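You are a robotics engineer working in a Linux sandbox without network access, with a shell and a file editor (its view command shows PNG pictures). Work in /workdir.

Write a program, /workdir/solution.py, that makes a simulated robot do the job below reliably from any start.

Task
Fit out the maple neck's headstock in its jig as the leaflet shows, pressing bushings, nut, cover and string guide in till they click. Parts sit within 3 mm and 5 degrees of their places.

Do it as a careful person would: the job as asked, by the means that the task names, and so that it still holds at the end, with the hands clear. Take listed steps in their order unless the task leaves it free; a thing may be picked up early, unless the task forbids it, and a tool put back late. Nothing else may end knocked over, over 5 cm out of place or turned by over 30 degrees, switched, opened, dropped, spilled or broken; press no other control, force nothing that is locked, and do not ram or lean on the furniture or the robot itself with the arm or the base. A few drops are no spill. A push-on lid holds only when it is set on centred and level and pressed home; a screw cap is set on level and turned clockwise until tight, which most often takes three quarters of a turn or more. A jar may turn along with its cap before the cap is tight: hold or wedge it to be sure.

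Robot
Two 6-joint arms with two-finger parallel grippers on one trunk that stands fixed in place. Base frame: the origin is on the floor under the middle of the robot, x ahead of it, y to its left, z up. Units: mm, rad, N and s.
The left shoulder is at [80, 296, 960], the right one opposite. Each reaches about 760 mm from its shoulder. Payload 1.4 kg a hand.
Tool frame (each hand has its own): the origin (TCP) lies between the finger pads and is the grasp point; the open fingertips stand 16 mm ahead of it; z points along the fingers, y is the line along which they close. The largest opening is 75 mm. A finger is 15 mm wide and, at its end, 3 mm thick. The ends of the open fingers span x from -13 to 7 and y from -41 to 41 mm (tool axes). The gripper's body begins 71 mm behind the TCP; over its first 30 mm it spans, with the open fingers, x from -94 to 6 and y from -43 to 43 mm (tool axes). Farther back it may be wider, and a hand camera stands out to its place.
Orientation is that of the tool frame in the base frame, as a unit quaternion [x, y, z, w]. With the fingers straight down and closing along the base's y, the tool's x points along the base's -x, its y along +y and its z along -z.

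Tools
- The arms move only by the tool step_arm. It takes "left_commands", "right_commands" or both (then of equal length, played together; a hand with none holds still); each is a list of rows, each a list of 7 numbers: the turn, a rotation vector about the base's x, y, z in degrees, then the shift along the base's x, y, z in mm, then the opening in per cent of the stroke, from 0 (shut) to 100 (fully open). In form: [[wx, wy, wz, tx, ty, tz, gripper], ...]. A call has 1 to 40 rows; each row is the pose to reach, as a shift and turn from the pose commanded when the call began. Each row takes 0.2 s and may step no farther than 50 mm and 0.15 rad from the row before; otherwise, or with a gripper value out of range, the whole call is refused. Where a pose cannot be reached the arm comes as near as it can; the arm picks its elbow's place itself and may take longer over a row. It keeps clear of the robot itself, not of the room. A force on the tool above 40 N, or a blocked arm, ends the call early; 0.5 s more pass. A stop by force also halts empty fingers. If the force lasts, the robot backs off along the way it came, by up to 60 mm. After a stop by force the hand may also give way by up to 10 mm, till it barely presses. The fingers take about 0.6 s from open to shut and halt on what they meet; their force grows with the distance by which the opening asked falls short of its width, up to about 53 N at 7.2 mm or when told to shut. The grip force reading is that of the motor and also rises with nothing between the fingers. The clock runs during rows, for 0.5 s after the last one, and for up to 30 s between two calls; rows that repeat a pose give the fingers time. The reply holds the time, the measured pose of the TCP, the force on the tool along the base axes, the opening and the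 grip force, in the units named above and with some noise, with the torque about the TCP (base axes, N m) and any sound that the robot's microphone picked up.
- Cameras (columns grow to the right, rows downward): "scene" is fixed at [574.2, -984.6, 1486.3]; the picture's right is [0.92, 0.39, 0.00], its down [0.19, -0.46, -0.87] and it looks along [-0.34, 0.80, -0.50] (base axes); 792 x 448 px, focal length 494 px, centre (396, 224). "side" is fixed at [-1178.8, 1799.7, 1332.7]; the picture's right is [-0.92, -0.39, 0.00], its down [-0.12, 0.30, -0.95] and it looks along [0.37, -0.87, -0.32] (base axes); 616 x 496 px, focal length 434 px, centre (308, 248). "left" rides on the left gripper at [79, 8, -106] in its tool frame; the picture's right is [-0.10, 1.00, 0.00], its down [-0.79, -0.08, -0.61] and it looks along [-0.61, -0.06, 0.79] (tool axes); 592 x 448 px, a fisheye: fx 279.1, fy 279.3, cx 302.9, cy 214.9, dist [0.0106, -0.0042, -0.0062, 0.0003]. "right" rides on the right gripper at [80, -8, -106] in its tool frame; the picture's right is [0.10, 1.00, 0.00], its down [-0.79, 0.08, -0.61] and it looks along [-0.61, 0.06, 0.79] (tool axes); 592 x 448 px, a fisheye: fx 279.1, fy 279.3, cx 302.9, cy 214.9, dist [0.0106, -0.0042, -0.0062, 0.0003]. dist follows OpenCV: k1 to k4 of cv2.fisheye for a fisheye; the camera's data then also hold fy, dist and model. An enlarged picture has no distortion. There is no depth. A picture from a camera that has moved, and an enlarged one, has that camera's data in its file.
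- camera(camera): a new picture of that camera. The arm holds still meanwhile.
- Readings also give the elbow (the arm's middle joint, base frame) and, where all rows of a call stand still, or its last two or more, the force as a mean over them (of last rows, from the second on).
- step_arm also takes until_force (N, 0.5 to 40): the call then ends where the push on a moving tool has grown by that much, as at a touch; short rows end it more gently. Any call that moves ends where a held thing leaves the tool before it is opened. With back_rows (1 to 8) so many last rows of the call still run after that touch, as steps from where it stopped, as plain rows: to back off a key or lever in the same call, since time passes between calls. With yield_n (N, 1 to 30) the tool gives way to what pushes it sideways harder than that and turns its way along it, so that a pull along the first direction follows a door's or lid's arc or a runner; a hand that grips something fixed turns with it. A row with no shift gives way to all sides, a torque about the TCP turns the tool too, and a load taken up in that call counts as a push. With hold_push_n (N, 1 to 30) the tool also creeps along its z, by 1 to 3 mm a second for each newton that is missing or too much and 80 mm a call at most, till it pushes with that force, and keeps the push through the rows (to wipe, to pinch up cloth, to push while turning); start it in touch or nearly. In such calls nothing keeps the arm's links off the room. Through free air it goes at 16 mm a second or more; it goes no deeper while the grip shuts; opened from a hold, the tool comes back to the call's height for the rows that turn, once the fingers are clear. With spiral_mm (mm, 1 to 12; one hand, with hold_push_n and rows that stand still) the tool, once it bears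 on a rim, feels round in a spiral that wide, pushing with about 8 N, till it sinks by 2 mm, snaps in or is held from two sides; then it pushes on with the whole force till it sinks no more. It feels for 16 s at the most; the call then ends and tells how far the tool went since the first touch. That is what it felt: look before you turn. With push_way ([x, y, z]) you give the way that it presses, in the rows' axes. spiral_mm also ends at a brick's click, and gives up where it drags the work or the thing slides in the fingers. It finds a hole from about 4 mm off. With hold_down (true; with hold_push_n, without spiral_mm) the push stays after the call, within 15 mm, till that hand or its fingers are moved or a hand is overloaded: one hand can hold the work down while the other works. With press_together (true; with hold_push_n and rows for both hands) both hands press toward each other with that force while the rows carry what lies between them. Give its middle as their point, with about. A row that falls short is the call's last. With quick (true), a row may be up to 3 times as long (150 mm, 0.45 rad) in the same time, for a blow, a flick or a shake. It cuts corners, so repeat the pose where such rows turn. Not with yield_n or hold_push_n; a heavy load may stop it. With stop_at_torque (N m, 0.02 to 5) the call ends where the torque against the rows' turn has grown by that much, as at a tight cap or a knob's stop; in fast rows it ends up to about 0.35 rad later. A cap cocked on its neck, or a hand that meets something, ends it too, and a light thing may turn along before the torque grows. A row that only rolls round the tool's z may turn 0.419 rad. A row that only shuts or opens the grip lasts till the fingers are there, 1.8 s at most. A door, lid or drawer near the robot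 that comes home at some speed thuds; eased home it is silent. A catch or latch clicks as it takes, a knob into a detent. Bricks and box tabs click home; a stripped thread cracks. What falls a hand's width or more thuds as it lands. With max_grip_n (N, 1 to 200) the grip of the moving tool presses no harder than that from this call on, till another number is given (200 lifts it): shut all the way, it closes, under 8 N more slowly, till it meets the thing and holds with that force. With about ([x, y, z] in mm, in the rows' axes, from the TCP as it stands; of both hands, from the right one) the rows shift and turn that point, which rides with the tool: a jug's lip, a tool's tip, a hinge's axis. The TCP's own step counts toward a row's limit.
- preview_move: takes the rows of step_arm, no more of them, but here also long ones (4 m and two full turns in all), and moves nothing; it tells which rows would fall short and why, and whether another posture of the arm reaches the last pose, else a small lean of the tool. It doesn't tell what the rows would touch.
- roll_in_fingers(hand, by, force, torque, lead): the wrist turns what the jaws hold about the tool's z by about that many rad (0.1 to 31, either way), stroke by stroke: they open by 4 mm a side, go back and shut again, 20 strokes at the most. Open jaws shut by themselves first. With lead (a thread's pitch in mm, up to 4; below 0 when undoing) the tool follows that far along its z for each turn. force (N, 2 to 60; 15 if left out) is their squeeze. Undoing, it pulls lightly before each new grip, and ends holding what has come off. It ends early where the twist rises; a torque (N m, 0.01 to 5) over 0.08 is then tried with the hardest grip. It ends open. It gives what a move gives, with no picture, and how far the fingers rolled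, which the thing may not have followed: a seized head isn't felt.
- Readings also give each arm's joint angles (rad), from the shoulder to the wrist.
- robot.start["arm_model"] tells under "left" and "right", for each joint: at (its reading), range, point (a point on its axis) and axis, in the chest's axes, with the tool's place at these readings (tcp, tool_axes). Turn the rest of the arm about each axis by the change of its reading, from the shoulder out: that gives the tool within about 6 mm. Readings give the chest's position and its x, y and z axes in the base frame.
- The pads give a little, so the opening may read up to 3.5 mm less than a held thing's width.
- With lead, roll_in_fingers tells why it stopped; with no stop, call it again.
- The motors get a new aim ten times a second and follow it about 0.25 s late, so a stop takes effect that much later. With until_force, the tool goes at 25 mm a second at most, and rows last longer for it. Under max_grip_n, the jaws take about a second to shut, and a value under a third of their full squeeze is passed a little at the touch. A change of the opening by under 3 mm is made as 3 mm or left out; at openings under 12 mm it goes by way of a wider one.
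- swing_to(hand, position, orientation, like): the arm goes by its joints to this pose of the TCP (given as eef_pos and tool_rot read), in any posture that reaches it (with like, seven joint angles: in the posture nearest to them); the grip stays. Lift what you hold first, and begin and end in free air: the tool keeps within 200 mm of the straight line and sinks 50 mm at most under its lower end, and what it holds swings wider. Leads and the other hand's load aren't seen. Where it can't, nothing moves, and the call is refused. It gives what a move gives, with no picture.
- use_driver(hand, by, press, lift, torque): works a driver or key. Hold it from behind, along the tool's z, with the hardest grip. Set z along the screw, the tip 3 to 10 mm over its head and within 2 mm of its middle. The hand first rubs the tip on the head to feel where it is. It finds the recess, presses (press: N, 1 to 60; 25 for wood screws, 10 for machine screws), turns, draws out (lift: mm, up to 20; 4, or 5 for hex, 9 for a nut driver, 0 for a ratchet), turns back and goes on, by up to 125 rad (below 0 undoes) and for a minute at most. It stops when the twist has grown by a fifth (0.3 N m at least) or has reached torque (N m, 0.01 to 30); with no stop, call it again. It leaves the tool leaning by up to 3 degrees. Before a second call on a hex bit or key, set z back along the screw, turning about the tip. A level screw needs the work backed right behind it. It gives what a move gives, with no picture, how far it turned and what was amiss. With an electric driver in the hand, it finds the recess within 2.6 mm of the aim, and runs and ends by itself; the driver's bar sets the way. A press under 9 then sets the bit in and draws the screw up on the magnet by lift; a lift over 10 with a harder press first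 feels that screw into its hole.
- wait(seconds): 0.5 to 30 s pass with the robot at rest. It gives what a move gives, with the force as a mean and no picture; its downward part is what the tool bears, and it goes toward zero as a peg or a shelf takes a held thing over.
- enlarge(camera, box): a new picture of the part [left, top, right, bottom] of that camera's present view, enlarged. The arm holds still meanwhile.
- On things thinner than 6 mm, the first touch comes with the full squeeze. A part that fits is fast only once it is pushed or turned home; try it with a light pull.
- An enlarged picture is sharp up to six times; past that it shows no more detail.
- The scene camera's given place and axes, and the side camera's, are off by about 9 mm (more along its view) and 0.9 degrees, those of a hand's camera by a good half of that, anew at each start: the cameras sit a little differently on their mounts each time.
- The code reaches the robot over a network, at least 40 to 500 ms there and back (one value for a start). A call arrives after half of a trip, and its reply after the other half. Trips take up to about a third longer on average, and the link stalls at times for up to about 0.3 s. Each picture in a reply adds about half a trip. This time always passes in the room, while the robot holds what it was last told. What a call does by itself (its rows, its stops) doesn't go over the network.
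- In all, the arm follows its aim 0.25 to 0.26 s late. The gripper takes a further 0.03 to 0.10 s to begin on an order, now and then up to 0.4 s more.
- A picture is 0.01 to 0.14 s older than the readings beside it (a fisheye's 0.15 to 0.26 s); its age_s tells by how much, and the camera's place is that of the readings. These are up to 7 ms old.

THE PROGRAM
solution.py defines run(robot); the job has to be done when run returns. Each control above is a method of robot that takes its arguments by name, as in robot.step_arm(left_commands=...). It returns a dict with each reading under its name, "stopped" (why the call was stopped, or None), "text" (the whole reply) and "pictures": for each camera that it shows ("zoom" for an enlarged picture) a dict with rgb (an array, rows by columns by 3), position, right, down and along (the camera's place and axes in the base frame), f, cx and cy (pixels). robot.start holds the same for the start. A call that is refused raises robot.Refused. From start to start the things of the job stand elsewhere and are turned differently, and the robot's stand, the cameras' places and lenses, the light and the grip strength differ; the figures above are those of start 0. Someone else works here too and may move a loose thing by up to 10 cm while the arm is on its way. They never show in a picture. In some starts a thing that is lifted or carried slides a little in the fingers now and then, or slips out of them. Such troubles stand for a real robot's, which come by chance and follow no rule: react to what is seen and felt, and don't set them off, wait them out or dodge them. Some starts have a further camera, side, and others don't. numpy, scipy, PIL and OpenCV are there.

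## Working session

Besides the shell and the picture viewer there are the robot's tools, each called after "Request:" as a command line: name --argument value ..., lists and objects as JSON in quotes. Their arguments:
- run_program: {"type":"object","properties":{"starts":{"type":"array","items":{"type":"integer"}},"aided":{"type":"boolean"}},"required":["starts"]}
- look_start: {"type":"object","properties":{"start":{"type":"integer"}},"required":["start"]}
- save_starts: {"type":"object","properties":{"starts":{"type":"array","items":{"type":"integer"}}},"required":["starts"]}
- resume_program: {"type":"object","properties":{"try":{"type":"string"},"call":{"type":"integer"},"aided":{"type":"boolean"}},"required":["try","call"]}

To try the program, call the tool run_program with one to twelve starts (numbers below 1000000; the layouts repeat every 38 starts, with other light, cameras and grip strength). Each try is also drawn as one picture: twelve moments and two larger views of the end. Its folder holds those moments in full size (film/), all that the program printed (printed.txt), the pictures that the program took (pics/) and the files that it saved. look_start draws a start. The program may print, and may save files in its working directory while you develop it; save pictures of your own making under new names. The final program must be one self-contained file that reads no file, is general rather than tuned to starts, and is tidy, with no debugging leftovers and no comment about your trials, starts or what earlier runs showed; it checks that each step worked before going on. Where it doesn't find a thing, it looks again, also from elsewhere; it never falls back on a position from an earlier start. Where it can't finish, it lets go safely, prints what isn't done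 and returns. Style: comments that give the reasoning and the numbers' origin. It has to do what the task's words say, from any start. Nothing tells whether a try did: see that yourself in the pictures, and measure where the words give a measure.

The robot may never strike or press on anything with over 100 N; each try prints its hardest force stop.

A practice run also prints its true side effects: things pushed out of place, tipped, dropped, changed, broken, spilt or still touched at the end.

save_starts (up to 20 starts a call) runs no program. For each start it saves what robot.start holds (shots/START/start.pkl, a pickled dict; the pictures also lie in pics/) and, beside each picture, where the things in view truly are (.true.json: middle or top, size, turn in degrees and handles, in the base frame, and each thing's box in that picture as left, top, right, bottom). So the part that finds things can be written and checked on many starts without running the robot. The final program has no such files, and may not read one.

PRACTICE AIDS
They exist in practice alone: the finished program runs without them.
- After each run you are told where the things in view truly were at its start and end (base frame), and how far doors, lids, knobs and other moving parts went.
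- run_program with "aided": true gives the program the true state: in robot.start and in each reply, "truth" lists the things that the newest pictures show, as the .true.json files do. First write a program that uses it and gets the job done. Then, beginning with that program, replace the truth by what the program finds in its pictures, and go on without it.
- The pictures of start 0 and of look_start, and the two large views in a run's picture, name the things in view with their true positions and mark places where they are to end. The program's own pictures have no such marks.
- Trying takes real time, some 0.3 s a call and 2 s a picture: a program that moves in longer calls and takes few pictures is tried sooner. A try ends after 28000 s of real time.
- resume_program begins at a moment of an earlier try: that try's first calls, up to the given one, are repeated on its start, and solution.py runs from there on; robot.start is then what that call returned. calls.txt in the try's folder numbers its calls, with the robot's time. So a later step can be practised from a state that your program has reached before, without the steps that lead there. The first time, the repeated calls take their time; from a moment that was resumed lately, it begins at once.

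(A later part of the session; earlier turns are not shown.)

```bash
cd /workdir && wc -l dev/src/*.py && cat dev/src/g_hands.py
```

```text
   105 dev/src/a_geom.py
   172 dev/src/b_shapes.py
   202 dev/src/c_vision.py
   376 dev/src/d_arm.py
   415 dev/src/e_world.py
   235 dev/src/f_job.py
   366 dev/src/g_hands.py
   271 dev/src/h_neck.py
    94 dev/src/i_run.py
  2236 total

# --------------------------------------------------------------------------- handling

class Hands(Eyes):
    """Picks parts up, puts them down and fits them."""

    def pick(self, part, move):
        """Take a part. False if it lies otherwise than was thought, so that the grip must be chosen anew."""
        kind, thought, arm = part.kind, part.T, move.arm
        arm.opening = move.width + move.spare
        rise = carry(thought, part.shape.points)[:, 2].max() - carry(thought @ move.grasp, hand_points(0))[:, 2].min()
        above = overlook(arm, thought @ move.grasp, thought[:3, 3], rise + 25)
        self.go(arm, above)
        if not self.examine(arm, part, thought, 10):
            if not self.visit(arm, part, thought, 10):
                part.lose(thought[:3, 3])
                raise Failure(f'the {kind.name} is no longer where it was')
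            self.go(arm, above)
        moved = gap(thought, part.T)
        part.doubts = part.doubts + 1 if norm(moved[:3]) > 5 or norm(moved[3:]) > 0.1 else 0
        if part.doubts > 1:  # when views keep disagreeing, it lies on another side and must be made out anew
            part.lose(part.T[:3, 3])
        if part.doubts:
            return False
        goal, point = part.T @ move.grasp, np.array([0, 0, 11])  # between the pads' ends
        arm.move(raised(goal, rise + 3), 12)
        arm.part = part
        part.lose(part.T[:3, 3])  # till it is let go of in good order
        self.bench.shunned.append(goal)  # till it has proved good
        arm.land(goal, point, (1.4, 1.9 if kind is HEADS else 1.2))
        miss = carry(inv(arm.tool()) @ goal, point) - point
        arm.grip(0)
        print('   grip', miss, arm.width)  # DEV
        if not -2.2 < arm.width - move.width < 1.0:  # the pads give by about 1.2 mm
            raise Failure(f'the {kind.name} is not well in the fingers')
        self.bench.shunned.pop()
        arm.held = shift(miss[0], 0, miss[2]) @ inv(move.grasp)  # closing has centred it between the fingers
        arm.pinched = arm.width
        arm.move(raised(arm.tool(), 14), 4)
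        return True

    @staticmethod
    def check_hold(arm):
        if abs(arm.width - arm.pinched) > 2:
            raise Failure(f'the {arm.part.kind.name} has slipped')

    def carry_to(self, arm, goal):
        tools = np.array([arm.tool(), goal @ inv(arm.held)])
        self.go(arm, tools[1], max(18, *tools[:, 2, 3] - arm.part.shape.bottom(tools @ arm.held)))
        self.check_hold(arm)

    def regard(self, arm):
        """See how the part sits in the fingers. Gives the view, and whether that has shown it."""
        kind = arm.part.kind
        view = self.bench.mask(arm.look(around(carry(arm.tool() @ arm.held, (0, 0, 0)), 48)))
        T, pinched = view.tool @ arm.held, shift(z=kind.height)
        roll = 0.001 if kind.round else 0.05

        def fit_from(start, spread):
            fit = Fit(kind.shape, [view], start, spread, 2.5, frame=start @ pinched)
            fit = Fit(kind.shape, [view], fit.T, spread, 1.0, frame=fit.T @ pinched)
            # An outline that is 0.1 mm off would put the part 1 mm nearer or farther. So, along
            # the line of sight, it is put where it is likeliest without the picture.
            place = (fit.T @ pinched)[:3, 3]
            ray = place - view.T[:3, 3]
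            weighed = ray / np.square(spread[:3])
            fit.T = shift(*ray * (weighed @ ((start @ pinched)[:3, 3] - place)) / (weighed @ ray)) @ fit.T
            return fit

        # The grip is known to 0.7 mm, unless the part has slid down since; so a slide has to fit clearly better.
        kept = fit_from(T, (0.7, 0.7, 0.7, 0.06, 0.06, roll))
        print('   held', s6(inv(T @ pinched) @ kept.T @ pinched), '%.2f %d' % (kept.support, kept.count))  # DEV
        slid = [fit_from(raised(T, -drop), (0.6, 0.6, 3, 0.12, 0.12, 2 * roll)) for drop in (0, 3, 6, 9)]
        fit = max([kept] + slid, key=lambda other: other.support + 0.1 * (other is kept))
        print('   SLID', s6(inv(T @ pinched) @ fit.T @ pinched), '%.2f %d' % (fit.support, fit.count)) if fit is not kept else None  # DEV
        if fit.support > 0.5:
            arm.held = inv(view.tool) @ fit.T
        return view, fit.support > 0.4

    @staticmethod
    def let_go(arm, T=None):
        """Open the fingers round a part, which is then at T (None: to be looked for), and back off upward."""
        part = arm.part
        part.last = carry(arm.tool(), (0, 0, 11))
        arm.ease()
        arm.grip(max(arm.width + 11, part.kind.opening))
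        arm.held, arm.part, part.T = None, None, T
        arm.move(raised(arm.tool(), part.kind.top - part.kind.tips + 25), 8)

    def set_down(self, arm, goal):
        self.carry_to(arm, raised(goal, 15))
        _, shown = self.regard(arm)
        arm.push(raised(goal, 3) @ inv(arm.held), (0, 0, 0), arm.held[:3, 3])
        arm.push(goal @ inv(arm.held), 2 * DOWN, arm.held[:3, 3], 3)
        stands = shown and lean_of(goal) < 1 and arm.part.kind is not GUIDES
        self.let_go(arm, shift(*(arm.tool() @ arm.held - goal)[:2, 3]) @ goal if stands else None)

    def put_away(self, arm):
        """After a mishap: free the hand, laying what it still holds on the bench."""
        if arm.held is None or arm.width < 1:
            return self.let_go(arm)
        arm.pinched = arm.width
        arm.move(raised(arm.tool(), 25), 5)
        T, spots = arm.tool() @ arm.held, self.bench.free_spots()
        T = np.eye(4) if lean_of(T) < 25 else shift(*-T[:2, 3], -arm.part.shape.bottom(T)) @ T
        goals = np.array([shift(*spot) @ spin(z=yaw) @ T for spot in spots for yaw in YAWS])
        cost = awkwardness(self.bench, arm, arm.part, raised(goals, 3) @ inv(arm.held), BENCH)
        self.set_down(arm, goals[(cost + norm(goals[:, :3, 3] - arm.tool()[:3, 3]) / 500).argmin()])

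    def aim(self, arm, kind, base, seat):
        """From one picture: the held part's place in the fingers, its seat, and where it must enter."""
        view, shown = self.regard(arm)
        if not shown:
            raise Failure(f'the {kind.name} has turned in the fingers')
        view.cover(kind.shape, view.tool @ arm.held)
        fit = Fit(base.shape, [view], base.T, (1.5, 1.5, 0.6, 0.004, 0.004, 0.005), 3.0)
        print('   base', s6(inv(base.T) @ fit.T), '%.2f %d' % (fit.support, fit.count))  # DEV
        seen = fit.T if fit.support > 0.5 else base.T
        goal = seen @ seat
        if kind is not BUSHINGS:
            return goal, goal
        head = min(self.bench.all_of(HEADS), key=lambda head: norm((head.T - goal)[:3, 3]))
        view.uncover()
        self.bench.mask(view, head).cover(kind.shape, view.tool @ arm.held)
        post = seen @ inv(base.T) @ head.T
        fit = Fit(POST, [view], post, (0.7, 0.7, 0.1, 0.002, 0.002, 0.001), 1.5, seen[2, 3] + HEADSTOCK + 0.5)
        print('   post', s6(inv(post) @ fit.T)[:3], '%.2f %d' % (fit.support, fit.count))  # DEV
        tip = carry(fit.T if fit.support > 0.6 and fit.count > 30 else post, (0, 0, HEADS.top))
        return goal, shift(*(tip - goal[:3, 3])[:2]) @ goal

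    @staticmethod
    def height_over(arm, goal):
        return (inv(goal) @ arm.tool() @ arm.held)[2, 3]

    @staticmethod
    def enter(arm, kind, goal, foot):
        """Bring a peg into its hole as one does by feel: tipped, so that `foot`, a point of its edge, is lowest.

        That point dips into the hole from some mm off and is slid against the hole's wall, which
        lines the peg up. Then the peg is set upright and sinks. A bushing goes onto its post the
        same way, with the edge of its bore. The forces (N) are just enough to move the parts,
        which slide easily, past the joints' friction.
        """
        point, way = carry(arm.held, foot), goal[:3, :3] @ kind.ways(foot)[1]

        def tool(inside, depth, tip):
            return goal @ kind.tipped(foot, inside, depth, tip) @ inv(arm.held)

        def tell(name):  # DEV
            T = inv(goal) @ arm.tool() @ arm.held  # DEV
            print('   %-6s' % name, carry(T, foot) - foot - (0, 0, kind.over), s6(T)[3:])  # DEV

        arm.land(tool(kind.inside, -2, kind.tip), point, (kind.inside / 2, 1.5))
        tell('land')  # DEV
        gap_left = (carry(arm.tool(), point) - carry(tool(0, 1, 0), point))[2]
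        arm.push(raised(arm.tool(), -gap_left), 1.2 * DOWN, point, 3)
        tell('touch')  # DEV
        arm.push(tool(0, 2, kind.tip), 2 * DOWN + 1.6 * way, point)
        tell('slide')  # DEV
        arm.push(tool(0, 3, 0), 3 * DOWN + 1.1 * way, point, 5)
        tell('right')  # DEV
        arm.push(tool(0, 5, 0), 4 * DOWN, point, 3)
        tell('sink')  # DEV

    def thread(self, arm, goal):
        """Bring a bushing down its post and into the hole, pushing the post to the hole's middle if need be."""
        point, entry = arm.held[:3, 3], BUSHINGS.entry
        arm.push(raised(goal, entry - 2) @ inv(arm.held), 2.5 * DOWN, point, 5)
        for way in ring(0, 0, 0, 1, 5)[[0, 2, 4, 1, 3]]:
            print('   thread', s6(inv(goal) @ arm.tool() @ arm.held))  # DEV
            if self.height_over(arm, goal) < entry - 2.5:
                break
            arm.push(raised(goal, entry - 3) @ inv(arm.held), 3 * DOWN + 2 * way, point, 3)
        arm.push(goal @ inv(arm.held), 5 * DOWN, point, 3)
        print('   thread', s6(inv(goal) @ arm.tool() @ arm.held))  # DEV
        return self.height_over(arm, goal) < entry - 2

    def insert(self, arm, part, base, seat):
        """Put the held part into its seat, which is given in the base's frame, and let go of it."""
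        kind = part.kind
        costs = entry_costs(self.bench, arm, part, base.T @ seat, inv(arm.held)[None])[:, 0]
        feet = [kind.feet[k] for k in np.argsort(costs) if costs[k] <= costs.min() + 1]
        bias = 0.0
        # The aim is least sure along the line of sight, so later tries land nearer to the camera or farther from it.
        for foot, beyond in zip(itertools.cycle(feet), (0, 0, 1.8, -1.8, 0, 3, -3)):
            self.carry_to(arm, raised(base.T @ seat, kind.over + 13))
            goal, start = self.aim(arm, kind, base, seat)
            sight = unit((goal - arm.camera())[:3, 3] * (1, 1, 0))
            self.enter(arm, kind, start @ shift(bias) if kind is NUTS else shift(*beyond * sight) @ start, foot)
            self.check_hold(arm)
            off = (inv(goal) @ arm.tool() @ arm.held)[:3, 3]
            if kind.over - off[2] < kind.sunk:
                # It rests on the rim, which tells its height in the fingers. The arm gives by 1 mm under this push.
                arm.held = arm.held @ shift(z=0.7 * np.clip(kind.over - off[2] - 1, -2, 2))
            elif kind is NUTS and abs(off[0]) > 1.3:  # its slot is open at both ends
                bias = np.clip(bias - off[0] / 2, -4, 4)
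            elif norm(off[:2]) < 5 and (kind is not BUSHINGS or self.thread(arm, goal)):  # farther out, it is beside its post
                return self.let_go(arm, arm.tool() @ arm.held)
            arm.move(raised(arm.tool(), kind.over + 6 - self.height_over(arm, goal)), 4)
        raise Failure(f'the {kind.name} does not go in')

    @staticmethod
    def stands_in(part, seat):
        off = gap(seat, part.T)
        return norm(off[:2]) < 2.3 and lean_of(part.T) < 10 and (part.kind.round or abs(off[5]) < 0.2)

    def check_standing(self, arm, part, base, seat):
        """See that a part stands upright in its hole, about 2 mm proud, as it must before it is pressed."""
        votes = []  # One view can be fooled: by a glint, or by a part that stands higher up and nearer.
        for yaw in (-35, 35, 0):
            self.go(arm, vantage(arm, seat[:3, 3], 70, 5, yaw))
            view = self.lined_up(arm, base, (inv(base.T) @ seat)[:3, 3], 48)
            view.uncover()
            votes.append(self.read(self.bench.mask(view, part), part, raised(seat, 2), 8) and self.stands_in(part, seat))
            if sum(votes) == 2:
                return
        raise Failure(f'the {part.kind.name} does not stand in its hole')

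    def press(self, arm, part, base, seat):
        """With the fingertips, press a part that stands in its hole, harder and harder till it clicks."""
        kind, (end, back, front) = part.kind, FINGER[0][:3]
        top = raised(seat, kind.top + 2)  # it stands out by about 2 mm
        tools = raised(top, -kind.tips) @ kind.grasps
        # The wrist is the softest joint, so the fingers stand as upright as the reach allows.
        cost = awkwardness(self.bench, arm, part, tools, top[2, 3]) + kind.barred + (TILTS[:, None] / 25) ** 2
        cost += 0.3 * norm(gap(arm.tool(), tools)[..., 3:])
        tool = tools[np.unravel_index(cost.argmin(), cost.shape)]
        point = np.array([(back + front) / 2 - np.clip(tool[2, 0] / 0.15, -1, 1) * 4.5, 0, end])  # their lower end
        arm.opening = kind.opening
        self.go(arm, raised(tool, 26))
        view = self.lined_up(arm, base, (inv(base.T) @ seat)[:3, 3], 48)
        goal = inv(view.error) @ shift(*top[:3, 3] - carry(tool, point)) @ tool
        arm.grip(kind.opening if kind.press else 0)
        arm.land(raised(goal, 4), point, (1.0, 1.8))
        arm.grip(kind.press)
        arm.push(raised(arm.tool(), goal[2, 3] - arm.tool()[2, 3]), 2 * DOWN, point, 3)
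        touch, way = arm.tool(), DOWN + 0.1 * unit((top[:3, 3] - arm.pivots[0]) * (1, 1, 0))  # slanting eases the joints
        # Push fits take up to 30 N. Far out, the joints trail so much from 20 N on that the robot
        # takes the arm for blocked. Its stop comes a moment late, so the push rises at full speed.
        for force in (9, 14, 19, 25, 30):
            off = carry(arm.tool(), point) - carry(goal, point)
            if arm.clicked or norm(off[:2]) > 7 or -off[2] > 6 + force / 4:  # farther, the tips have slid off
                break
            with contextlib.suppress(Stopped):
                arm.push(raised(arm.tool(), -1.5), force * way, point, 1)
            print('   press', force, carry(arm.tool(), point) - carry(goal, point), arm.clicked, 'tilt %.0f' % lean_of(tool @ spin(y=180)))  # DEV
        arm.push(touch, DOWN, point, 3)
        arm.move(raised(goal, 28), 8)
        arm.grip(kind.opening)

    def lined_up(self, arm, base, point, size):
        """A view of a point of the base, its pose corrected by how the base itself shows in it."""
        view = self.bench.mask(arm.look(around(carry(base.T, point), size)))
        fit = Fit(base.shape, [view], base.T, (2, 2, 0.5, 0.003, 0.003, 0.005), 3.0)
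        if fit.support < 0.6:
            fit = max(fit, locate(base.shape, view, base.T, carry(base.T, point), 12, 0), key=lambda other: other.support)
        print('   line', s6(inv(base.T) @ fit.T), '%.2f %d' % (fit.support, fit.count))  # DEV
        view.error = base.T @ inv(fit.T) if fit.support > 0.5 else np.eye(4)
        view.T, view.tool = view.error @ view.T, view.error @ view.tool
        return view

    def views_of(self, base, point):
        """Two views from different sides, which together tell heights."""
        views = []
        for yaw in (-35, 35):
            self.go(self.right, vantage(self.right, carry(base.T, point), 80, 10, yaw))
            views.append(self.lined_up(self.right, base, point, 80))
        return views

    def is_seated(self, views, part, seat, within=2.0):
        """Whether the views show the part `within` so many mm and 4 degrees of its seat. If so, it gets that pose."""
        kind = part.kind
        for view in views:
            view.uncover()
            self.bench.mask(view, part)
        spread = (0.7, 0.7, 0.3 * len(views) ** 2, 0.015, 0.015, 0.001 if kind.round else 0.03)
        fit = Fit(kind.shape, views, seat, spread, 1.5, seat[2, 3] + kind.entry + 0.7)
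        off = six_of(inv(seat) @ fit.T)
        print('   seated', kind.name, s6(inv(seat) @ fit.T), '%.2f %d' % (fit.support, fit.count))  # DEV
        if fit.support > 0.55 and norm(off[:2]) < 2 and abs(off[2]) < within and norm(off[3:]) < 0.07:
            part.T = seat @ shift(*off[:2])
            return True
        return False

    def make_fast(self, arm, part, base, seat):
        """Press a part that stands in its seat home, if it is of that kind, and check that it is there."""
        kind, point = part.kind, (inv(base.T) @ seat)[:3, 3]
        for _ in range(4):
            if kind.press is not None and not arm.clicked:
                self.check_standing(arm, part, base, seat)
                with contextlib.suppress(Stopped):
                    self.press(arm, part, base, seat)
        part.T = seat
        seen = self.is_seated([self.lined_up(arm, base, point, 48)], part, seat)
        if not (seen if kind.press is None else arm.clicked):
            if not self.is_seated(self.views_of(base, point), part, seat, 2.0 if kind.press is None else 0.6):
                raise Failure(f'the {kind.name} is not home')

    def plan(self, kind, seat):
        """The part of the kind that is handiest for a seat, and its next move."""
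        bench = self.bench
        for again in (False, True):
            loose = bench.loose(kind)
            there = [part for part in loose if norm((part.T - seat)[:2, 3]) < 25]  # one in the way comes first
            costs = seat_costs(bench, self.right, there[0] if there else Thing(kind.shape, kind=kind), seat)
            moves = {part: next_move(bench, self.arms, part, seat, costs) for part in there or loose}
            if any(move.cost < np.inf for move in moves.values()):
                return min(moves.items(), key=lambda item: item[1].cost)
            if again:
                raise Hopeless(f'no {kind.name} is to be found where the hands can take it')
            for part in moves:  # they may lie otherwise than was thought
                part.lose(part.T[:3, 3])
            self.seek(kind)
            self.hunt(kind, seat[:3, 3])

    def secure(self, part, base, seat):
        """Bring a part home that is in the right hand, or that stands in its seat already."""
        arm, goal = self.right, base.T @ seat
        arm.clicked = False
        part.homes.append(raised(goal, 0 if part.kind.press is None else 2))
        try:
            if arm.part:
                self.insert(arm, part, base, seat)
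            self.make_fast(arm, part, base, goal)
        except Failure:
            if not arm.clicked:
                part.lose(goal[:3, 3])
                raise
            if arm.part:  # what has clicked is fast: pulling at it would lift the neck
                self.let_go(arm)
            part.T = goal
        part.seat = seat

    def carry_out(self, part, move, base):
        """Make a move. True if that has fitted the part."""
        print('move', part.kind.name, s6(part.T), 'cost %.2f' % move.cost, move.arm.side, s6(move.goal), move.last, 'tilt %.0f lean %.0f' % (lean_of(move.grasp @ spin(y=180)), lean_of(part.T)))  # DEV
        if not self.pick(part, move):
            return False
        if move.last:
            self.secure(part, base, inv(base.T) @ move.goal)
        else:
            self.set_down(move.arm, move.goal)
        return move.last

    def install(self, kind, base, seat):
        """Fit one part of the kind, whatever befalls it on the way."""
        mishap = f'the {kind.name} does not lie still'
        self.bench.whim, self.bench.shunned = 0, []
        for attempt in range(12):
            try:
                for arm in self.arms:
                    if arm.part:
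                        self.put_away(arm)
                self.seek(kind)
                for part in self.bench.loose(kind):
                    # One that only needs pressing is left in its hole, unless pressing keeps failing.
                    if kind.press is not None and attempt % 3 < 2 and self.stands_in(part, base.T @ seat):
                        return self.secure(part, base, seat)
                if self.carry_out(*self.plan(kind, base.T @ seat), base):
                    return
            except Hopeless:
                raise
            except Failure as failure:
                mishap, self.bench.whim = str(failure), min(2, self.bench.whim + 0.5)
                print('MISHAP', mishap)  # DEV
        raise Failure(mishap)
```

```bash
cd /workdir && cat dev/src/d_arm.py
```

```text
# --------------------------------------------------------------------------- calibration

class Sighting:
    def __init__(self, names, miss, root):
        self.names, self.miss, self.root, self.slopes = names, miss, root, None

    def rest(self):
        """What the sighting still misses by, in standard deviations."""
        return self.root @ self.miss()


class Calibration:
    """Least squares over everything the hand cameras have seen of the neck, the jig and the fingers.

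    The arms read some mm and degrees off, differently at each start. The unknowns are named
    blocks of numbers: each arm's errors and the poses of the things that serve as landmarks.
    """

    def __init__(self):
        self.value, self.prior, self.sightings = {}, {}, []

    def add(self, name, mean, spread):
        self.value[name] = np.array(mean, float)
        self.prior[name] = np.array(mean, float), np.array(spread, float)

    def slopes(self, names, miss):
        base, columns = miss(), []
        for name in names:
            value = self.value[name]
            for k in range(len(value)):
                value[k] += 1e-4
                columns.append((miss() - base) / 1e-4)
                value[k] -= 1e-4
        return np.array(columns).T

    def observe(self, names, miss, covariance):
        """`miss()` should be zero, within `covariance`, once the blocks `names` are right."""
        self.sightings.append(Sighting(names, miss, np.linalg.inv(np.linalg.cholesky(covariance))))
        for sighting in self.sightings[-8:]:  # older ones' slopes have settled
            sighting.slopes = self.slopes(sighting.names, sighting.rest)
        ends = dict(zip(self.value, np.cumsum([len(v) for v in self.value.values()])))
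        index = {name: np.arange(end - len(self.value[name]), end) for name, end in ends.items()}
        mean, spread = (np.concatenate(column) for column in zip(*self.prior.values()))
        for round_ in range(4):
            normal = np.diag(spread ** -2)
            pull = (mean - np.concatenate(list(self.value.values()))) / spread ** 2
            for sighting in self.sightings:
                where, rest = np.concatenate([index[name] for name in sighting.names]), sighting.rest()
                # A sighting that stays far off (a bad fit) loses its say.
                weight = 1 if round_ == 0 and sighting is self.sightings[-1] else 1 / (1 + (rest @ rest / 25) ** 2)
                normal[np.ix_(where, where)] += weight * sighting.slopes.T @ sighting.slopes
                pull[where] -= weight * sighting.slopes.T @ rest
            step = np.linalg.solve(normal, pull)
            for name in self.value:
                self.value[name] += step[index[name]]
        return norm(self.sightings[-1].rest())


# --------------------------------------------------------------------------- the arms

def hand_at(place, tilt=0.0, yaw=0.0, lean=0.0):
    """A tool pose: fingers down and closing along y, tilted outward, leaning sideways, then turned."""
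    return shift(*place) @ spin(z=yaw) @ spin(x=lean) @ spin(y=180 - tilt)


class Arm:
    """One arm with its camera. Poses given to it and read from it are true ones, as calibrated."""

    JOINTS = [0, 1, 3, 4, 5, 6]  # the third of the seven listed joints is a dummy
    # Measured by moving each joint to and fro: a joint stops this far (rad) short of its aim,
    FRICTION = np.array([4.3, 20, 9, 9, 8.3, 7.3]) / 1000
    DROOP = np.array([0, 3.2, 3, 0.4, 0, 0]) / 1000  # and its weight carries it this much farther down.
    STIFFNESS = np.array([80, 80, 80, 10, 10, 10])  # N m / rad, from pressing on the bench

    def __init__(self, robot, side, calibration):
        self.robot, self.side, self.calibration = robot, side, calibration
        start, model = robot.start, robot.start['arm_model'][side]
        chest = shift(*start['chest position'])
        self.home = np.array(model['at'])[self.JOINTS]
        self.limits = np.array(model['range'])[self.JOINTS]
        self.limits[2, 0] = 0.24  # here the elbow is stretched out
        self.pivots = carry(chest, model['point'])[self.JOINTS]
        self.axes = unit(np.array(model['axis'])[self.JOINTS])
        self.twists = np.zeros((6, 4, 4))  # each joint's motion as a matrix, for Rodrigues' formula
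        self.twists[:, :3, :3] = np.cross(np.eye(3), self.axes[:, None])
        self.twists[:, :3, 3] = np.cross(self.pivots, self.axes)
        self.tool_home = chest @ pose(model['tcp'], Rotation.from_matrix(np.transpose(model['tool_axes'])).as_rotvec())
        self.q = self.q_aim = self.home
        self.aim = None  # the pose last commanded, in the robot's own terms; None while unknown
        self.meant = self.home  # the joint readings that this command is to bring about
        self.sense = np.zeros(6)  # which way each joint moved last
        self.opening, self.load, self.force = 75.0, 0.0, np.zeros(3)  # mm, N, N
        self.held = None  # the pose, in the tool's frame, of what the hand holds
        self.part, self.pinched = None, 0.0  # that part, and the opening that was read on it
        self.clicked = False
        self.partner = None  # the other arm
        self.take(start)
        self.lens = start['pictures'][side]
        axes = Rotation.from_matrix(np.transpose([self.lens[k] for k in ('right', 'down', 'along')]))
        self.mount = inv(self.forward(self.q)[0]) @ pose(self.lens['position'], axes.as_rotvec())
        # The errors: joint zeros, sag for each 100 mm of lever, play, the base's pose, the camera's.
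        calibration.add(side, np.r_[[0] * 6, 0, 2, -0.5, 4, 4, 0, -2.8, -0.8, -0.3, 0, -1, -1, [0] * 12] / 1000,
                        np.r_[[0.03] * 6, [0.002] * 6, [0.001] * 6, 4, 4, 10, 0.02, 0.02, 0.005, [5] * 3, [0.015] * 3])

    # ---- the robot's own model

    def forward(self, q):
        """The tool's pose at these joint angles (one set or many), and how it moves with each joint."""
        angle = (q - self.home)[..., None, None]
        links = np.eye(4) + np.sin(angle) * self.twists + (1 - np.cos(angle)) * (self.twists @ self.twists)
        chain = np.stack(list(itertools.accumulate(np.moveaxis(links, -3, 0), np.matmul)), -3)
        T = chain[..., 5, :, :] @ self.tool_home
        axes = (chain[..., :3, :3] @ self.axes[..., None])[..., 0]
        pivots = (chain[..., :3, :3] @ self.pivots[..., None])[..., 0] + chain[..., :3, 3]
        return T, np.swapaxes(np.concatenate([np.cross(axes, T[..., None, :3, 3] - pivots), axes], -1), -1, -2)

    def inverse(self, T, q=None, within=0.05):
        """Joint angles that come `within` so many mm of the pose(s), starting from `q`; NaN where there are none."""
        if q is None:
            out = T[..., :2, 3] - self.pivots[0, :2]
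            bearing = np.arctan2(out[..., 1], out[..., 0])
            roll = wrap(bearing - np.arctan2(-T[..., 0, 1], T[..., 1, 1]), 2 * np.pi)
            side = self.axes[0, 2]  # the left arm's angles count the other way round
            q = np.stack(np.broadcast_arrays(side * bearing, 0.6, 1.4, 0.9, np.pi / 2, side * roll), -1)
        weight = np.repeat([1, 200], 3)
        for _ in range(25):
            now, jacobian = self.forward(q)
            miss, jacobian = gap(now, T) * weight, jacobian * weight[:, None]
            if np.all(norm(miss) < 0.01):
                break
            across = np.swapaxes(jacobian, -1, -2)
            damping = (1 + 80 * norm(miss))[..., None, None] * np.eye(6)  # keeps it steady where the pose is out of reach
            q = q + np.linalg.solve(across @ jacobian + damping, across @ miss[..., None])[..., 0]
            q = np.clip(q, *(self.limits + (-0.1, 0.1)).T)  # true angles may lie beyond the read ones
        return np.where(norm(miss)[..., None] < within, q, np.nan)

    # ---- the calibrated model

    def slip(self, q, sense):
        """How far the true joint angles lie from the readings `q`."""
        zero, sag, play = self.calibration.value[self.side][:18].reshape(3, 6)
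        T, jacobian = self.forward(q)
        middle = T[..., :3, :3] @ (-44, 0, -100)  # of the hand, whose weight bends the arm
        lever = jacobian[..., 4, :] * middle[..., :1] - jacobian[..., 3, :] * middle[..., 1:2] - jacobian[..., 2, :]
        return zero + sag * lever / 100 + play * sense

    def base(self):
        shoulder = shift(*self.pivots[0])
        return shoulder @ nudge(self.calibration.value[self.side][18:24]) @ inv(shoulder)

    def camera_mount(self):
        return self.mount @ nudge(self.calibration.value[self.side][24:])

    def state(self):
        """The joint readings, and toward which side the motors pull."""
        # No weight loads the base joint, so it stays on the side of its play that it last moved to.
        return self.q, np.r_[self.sense[0], np.tanh((self.q_aim - self.q) / 0.003)[1:]]

    def tool(self, state=None):
        q, sense = state or self.state()
        return self.base() @ self.forward(q + self.slip(q, sense))[0]

    def camera(self, state=None):
        return self.tool(state) @ self.camera_mount()

    def angles(self, T, within=0.05):
        """True joint angles for true pose(s); NaN if out of reach."""
        return self.inverse(inv(self.base()) @ T, within=within)

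    def room(self, T):
        """How far (rad) the joints would stay from their stops at the pose(s); below 0 if out of reach."""
        q = np.nan_to_num(self.angles(T), nan=9.0)
        q = q - self.slip(q, 0)
        # More things count as stops. With the elbow under 0.5 rad the hand lies several mm off its reading.
        # With the wrist within 175 mm of the arm's base, the camera may meet that base; short of x = 145, the trunk.
        wrist = norm((T @ (0, 0, -115, 1))[..., :2] - self.pivots[0, :2])
        return np.min([*np.moveaxis(np.minimum(q - self.limits[:, 0], self.limits[:, 1] - q), -1, 0),
                       q[..., 2] - 0.5, (wrist - 175) / 100, ((T @ self.mount)[..., 0, 3] - 145) / 100], 0)

    # ---- moving

    def call(self, control, **arguments):
        try:
            reply = getattr(self.robot, control)(**arguments)
        except self.robot.Refused as refusal:
            raise Failure(f'{control} was refused: {refusal}') from None
        self.clicked |= any(sound in str(reply.get('heard')) for sound in ('snap', 'click'))
        return reply

    def take(self, reply):
        read = pose(reply[self.side + '_eef_pos'], Rotation.from_quat(reply[self.side + '_tool_rot']).as_rotvec())
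        coarse = np.array(reply[self.side + '_joint angles'])[self.JOINTS]
        fine = self.inverse(read, coarse)  # the pose is read finer than the angles are
        self.q = coarse if np.isnan(fine[0]) else fine
        self.width = reply[self.side + '_width']

    def swing(self, q):
        """Go to joint readings `q` by the robot's own planner. The commanded pose is known afterward."""
        T = self.forward(q)[0]
        self.take(self.call('swing_to', hand=self.side, position=T[:3, 3].tolist(), like=np.insert(q, 2, 0).tolist(),
                            orientation=Rotation.from_matrix(T[:3, :3]).as_quat().tolist()))
        self.aim, self.q_aim, self.meant = T, q, q

    def aims(self, path, force=(0, 0, 0), point=(0, 0, 0)):
        """The joint aims that make the arm run through true joint angles `path` in spite of its friction.

        On top of that it bears its load, and pushes with `force` (N) at `point` (tool frame).
        """
        path, far = np.array(path), self.q + self.slip(*self.state())
        senses = []
        for q in path:
            back = (q - far) * self.sense < -0.0015
            self.sense = np.where(back | (self.sense == 0), np.sign(q - far), self.sense)
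            far = np.where((q - far) * self.sense > 0, q, far)
            senses.append(self.sense)
        T, jacobian = self.forward(path)
        force = np.broadcast_to(force, (len(path), 3))
        self.force, force = force[-1], force + (0, 0, self.load)
        wrench = np.c_[force, np.cross(T[:, :3, :3] @ point, force)]
        bend = (wrench[:, None] @ jacobian)[:, 0] / 1000 / self.STIFFNESS
        readings = path - self.slip(path, np.array(senses))
        self.meant, aims = readings[-1], readings + self.FRICTION * senses - self.DROOP + bend
        return list(np.clip(aims, *(self.limits + (0.01, -0.01)).T))

    def through(self, poses):
        """True joint angles for a list of poses, or for the nearest ones where these are just out of reach."""
        path = self.angles(np.array(poses), within=15)
        if np.isnan(path).any() or path[-1, 2] < 0.4:  # with the elbow straighter, the readings are centimetres off
            raise Failure(f'the {self.side} arm cannot reach {poses[-1][:3, 3].round()}')
        return list(path)

    def line(self, start, goal, step):
        return self.through(between(start, goal, step))

    def way_to(self, goal, height):
        """True joint angles that rise to `height`, cross over and come down to the goal."""
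        here = self.tool()
        above = [raised(T, max(0, height - T[2, 3])) for T in (here, goal)]
        up, down = self.line(here, above[0], 15), self.line(above[1], goal, 15)
        over = self.through(above[1:])[0]
        across = np.linspace(up[-1], over - (0.015, 0, 0, 0, 0, 0), 60)  # the base always comes from one side
        way = gap(*(self.forward(q)[0] for q in (across[:-1], across[1:])))
        count = int(max(norm(way[:, :3]).sum() / 35, norm(way[:, 3:]).sum() / 0.12)) + 2
        across = np.linspace(across[0], across[-1], count)
        T, jacobian = self.forward(across)
        # Joints that move evenly let the hand sink midway. The shoulder makes up for it.
        across[:, 1] += (np.linspace(T[0, 2, 3], T[-1, 2, 3], count) - T[:, 2, 3]) / jacobian[:, 2, 1]
        return [*up, *across, across[-1], over, *down]  # the corners come twice, as the arm would cut them

    def rows(self, aims):
        """Rows for step_arm that command these joint aims, and the poses they stand for."""
        poses = self.forward(np.array(aims))[0]
        way = gap(self.aim, poses)
        opening = np.full(len(way), np.clip(self.opening / 0.75, 0, 100))
        return np.c_[np.degrees(way[:, 3:]), way[:, :3], opening].tolist(), poses

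    def astray(self):
        """Whether the hand is far from where it should be: under a heavy push the robot may drop a command unannounced."""
        return norm((self.forward(self.meant)[0] - self.forward(self.q)[0])[:3, 3]) > 60

    def run(self, aims):
        run_arms({self: aims})

    def move(self, goal, step=20.0):
        aims = self.aims(self.line(self.tool(), goal, step))
        self.run(aims + aims[-1:] * 3)

    def travel(self, goal, height):
        aims = self.aims(self.way_to(goal, height))
        self.run(aims + aims[-1:] * 3)

    def land(self, goal, point, within, rise=6.0):
        """Come down on a pose till `point` (tool frame) stops about `within` mm (level, upright) of its place.

        The joints stick and slip, so small corrections don't work: each landing is off by about
        1 mm at random, and the remedy is another landing. The hand rocks by 2 degrees on the
        way, so that every joint moves and takes up its play.
        """
        place, bias = carry(goal, point), np.zeros(3)
        rocks = np.array([shift(*place + (0, 0, rise)) @ pose(turn=turn) @ shift(*-place) @ goal
                          for turn in itertools.product((-0.03, 0, 0.03), repeat=3)])
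        travel = np.nan_to_num(self.angles(goal) - self.angles(rocks))
        rock = rocks[np.minimum(travel[:, 0], np.abs(travel).min(1)).argmax()]  # the base comes from its usual side
        for count in range(1, 15):
            above = shift(*bias) @ rock
            aims = self.aims(self.line(self.tool(), above, 12) + self.through([above])
                             + self.line(above, shift(*bias) @ goal, 4))
            self.run(aims + aims[-1:])
            miss = place - carry(self.tool(), point)
            print('   land', count, miss, bias) if count == 14 else None  # DEV
            if np.all((norm(miss[:2]), abs(miss[2])) < np.multiply(within, 0.9 + 0.1 * count)):
                print('   land', count, miss, bias)  # DEV
                return
            bias = np.clip(bias + miss / min(count + 0.5, 4), -3.5, 3.5)
        raise Failure(f'the {self.side} hand is kept from its place')

    def push(self, goal, force, point, rows=4):
        """Move toward a pose while the force (N) at `point` (tool frame) changes to `force`, and keep it."""
        forces = np.linspace(self.force, force, rows + 1)[1:]
        aims = self.aims(self.through(between(self.tool(), goal, count=rows)), forces, point)
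        self.run(aims + aims[-1:])

    def ease(self):
        """Take the push off, without moving."""
        self.force = np.zeros(3)
        self.run(list(np.linspace(self.q_aim, self.q, 3)[1:]))

    def grip(self, opening):
        self.opening = opening
        self.run([self.q_aim])

    # ---- looking

    def look(self, points=None):
        """A picture: the camera's whole view, or the part that holds `points`, enlarged."""
        T = self.camera()
        if points is None:
            picture = self.call('camera', camera=self.side)['pictures'][self.side]
        else:
            pixels = to_pixels(self.lens, carry(inv(T), points))
            size = self.lens['rgb'].shape[1::-1]
            half = np.clip(np.ptp(pixels, axis=0).max() / 2, 40, 170)
            middle = np.clip((pixels.min(0) + pixels.max(0)) / 2, half, np.array(size) - half)
            box = np.r_[middle - half, middle + half].tolist()
            picture = self.call('enlarge', camera=self.side, box=box)['pictures']['zoom']
        view = View(picture, T)
        view.arm, view.state, view.tool, view.width = self, self.state(), self.tool(), self.width
        return view

    def mount_miss(self, seen):
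        return six_of(self.camera_mount() @ seen)

    def sight_fingers(self):
        """Learn where the camera sits from the fingertips, which must stand against a light ground."""
        shape = fingers(round(self.width, 1))
        view = self.look(carry(self.tool(), [(0, side * (self.width / 2 + 12), 0) for side in (-1, 1)]))
        view.T = self.camera_mount()
        fit = Fit(shape, [view], np.eye(4), (3, 3, 3, 0.02, 0.02, 0.02), 3.0)
        if fit.support > 0.6:
            covariance = np.linalg.inv(fit.info + np.eye(6) * 1e-3) + np.diag([0.1] * 3 + [0.005] * 3) ** 2
            self.calibration.observe([self.side], functools.partial(self.mount_miss, inv(view.T) @ fit.T), covariance)
        return fit


def run_arms(plans):
    """Command each arm's joint aims (lists of one length), one to a row."""
    plans = {arm: np.array([arm.q_aim, *aims]) for arm, aims in plans.items()}
    ways = np.array([gap(*(arm.forward(q)[0] for q in (aims[:-1], aims[1:]))) for arm, aims in plans.items()])
    turns = np.array([np.abs(np.diff(aims, axis=0)).max(1) for aims in plans.values()])
    # A row may step 50 mm and 0.15 rad.
    counts = np.max([norm(ways[..., :3]) / 45, norm(ways[..., 3:]) / 0.135, turns / 0.25], (0, 1)).astype(int) + 1
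    plans = {arm: np.vstack([np.linspace(a, b, count + 1)[1:] for a, b, count in zip(aims, aims[1:], counts)])
             for arm, aims in plans.items()}
    for first in range(0, counts.sum(), 40):
        commands = {}
        for arm, aims in plans.items():
            commands[arm.side + '_commands'], poses = arm.rows(aims[first:first + 40])
            arm.next_aim = poses[-1], aims[first:first + 40][-1]
        reply = arm.call('step_arm', **commands)
        for arm in plans:
            arm.take(reply)
            arm.aim, arm.q_aim = arm.next_aim
        astray = first + 40 >= counts.sum() and any(arm.astray() for arm in plans)
        print('   ASTRAY') if astray else None  # DEV
        if reply['stopped'] or 'out of reach' in reply['text'] or astray:
            for arm in arm, arm.partner:  # a stop changes the commanded poses of both
                arm.take(reply)
                arm.swing(arm.aims([arm.q + arm.slip(*arm.state())])[0])
            raise Stopped(f"a move was stopped: {reply['stopped'] or 'the hand did not get there'}")


def hide_fingers(view, margin=1.5):
    view.cover(fingers(round(view.width, 1)), view.tool, margin)
    view.cover(PALM, view.tool)
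    return view
```

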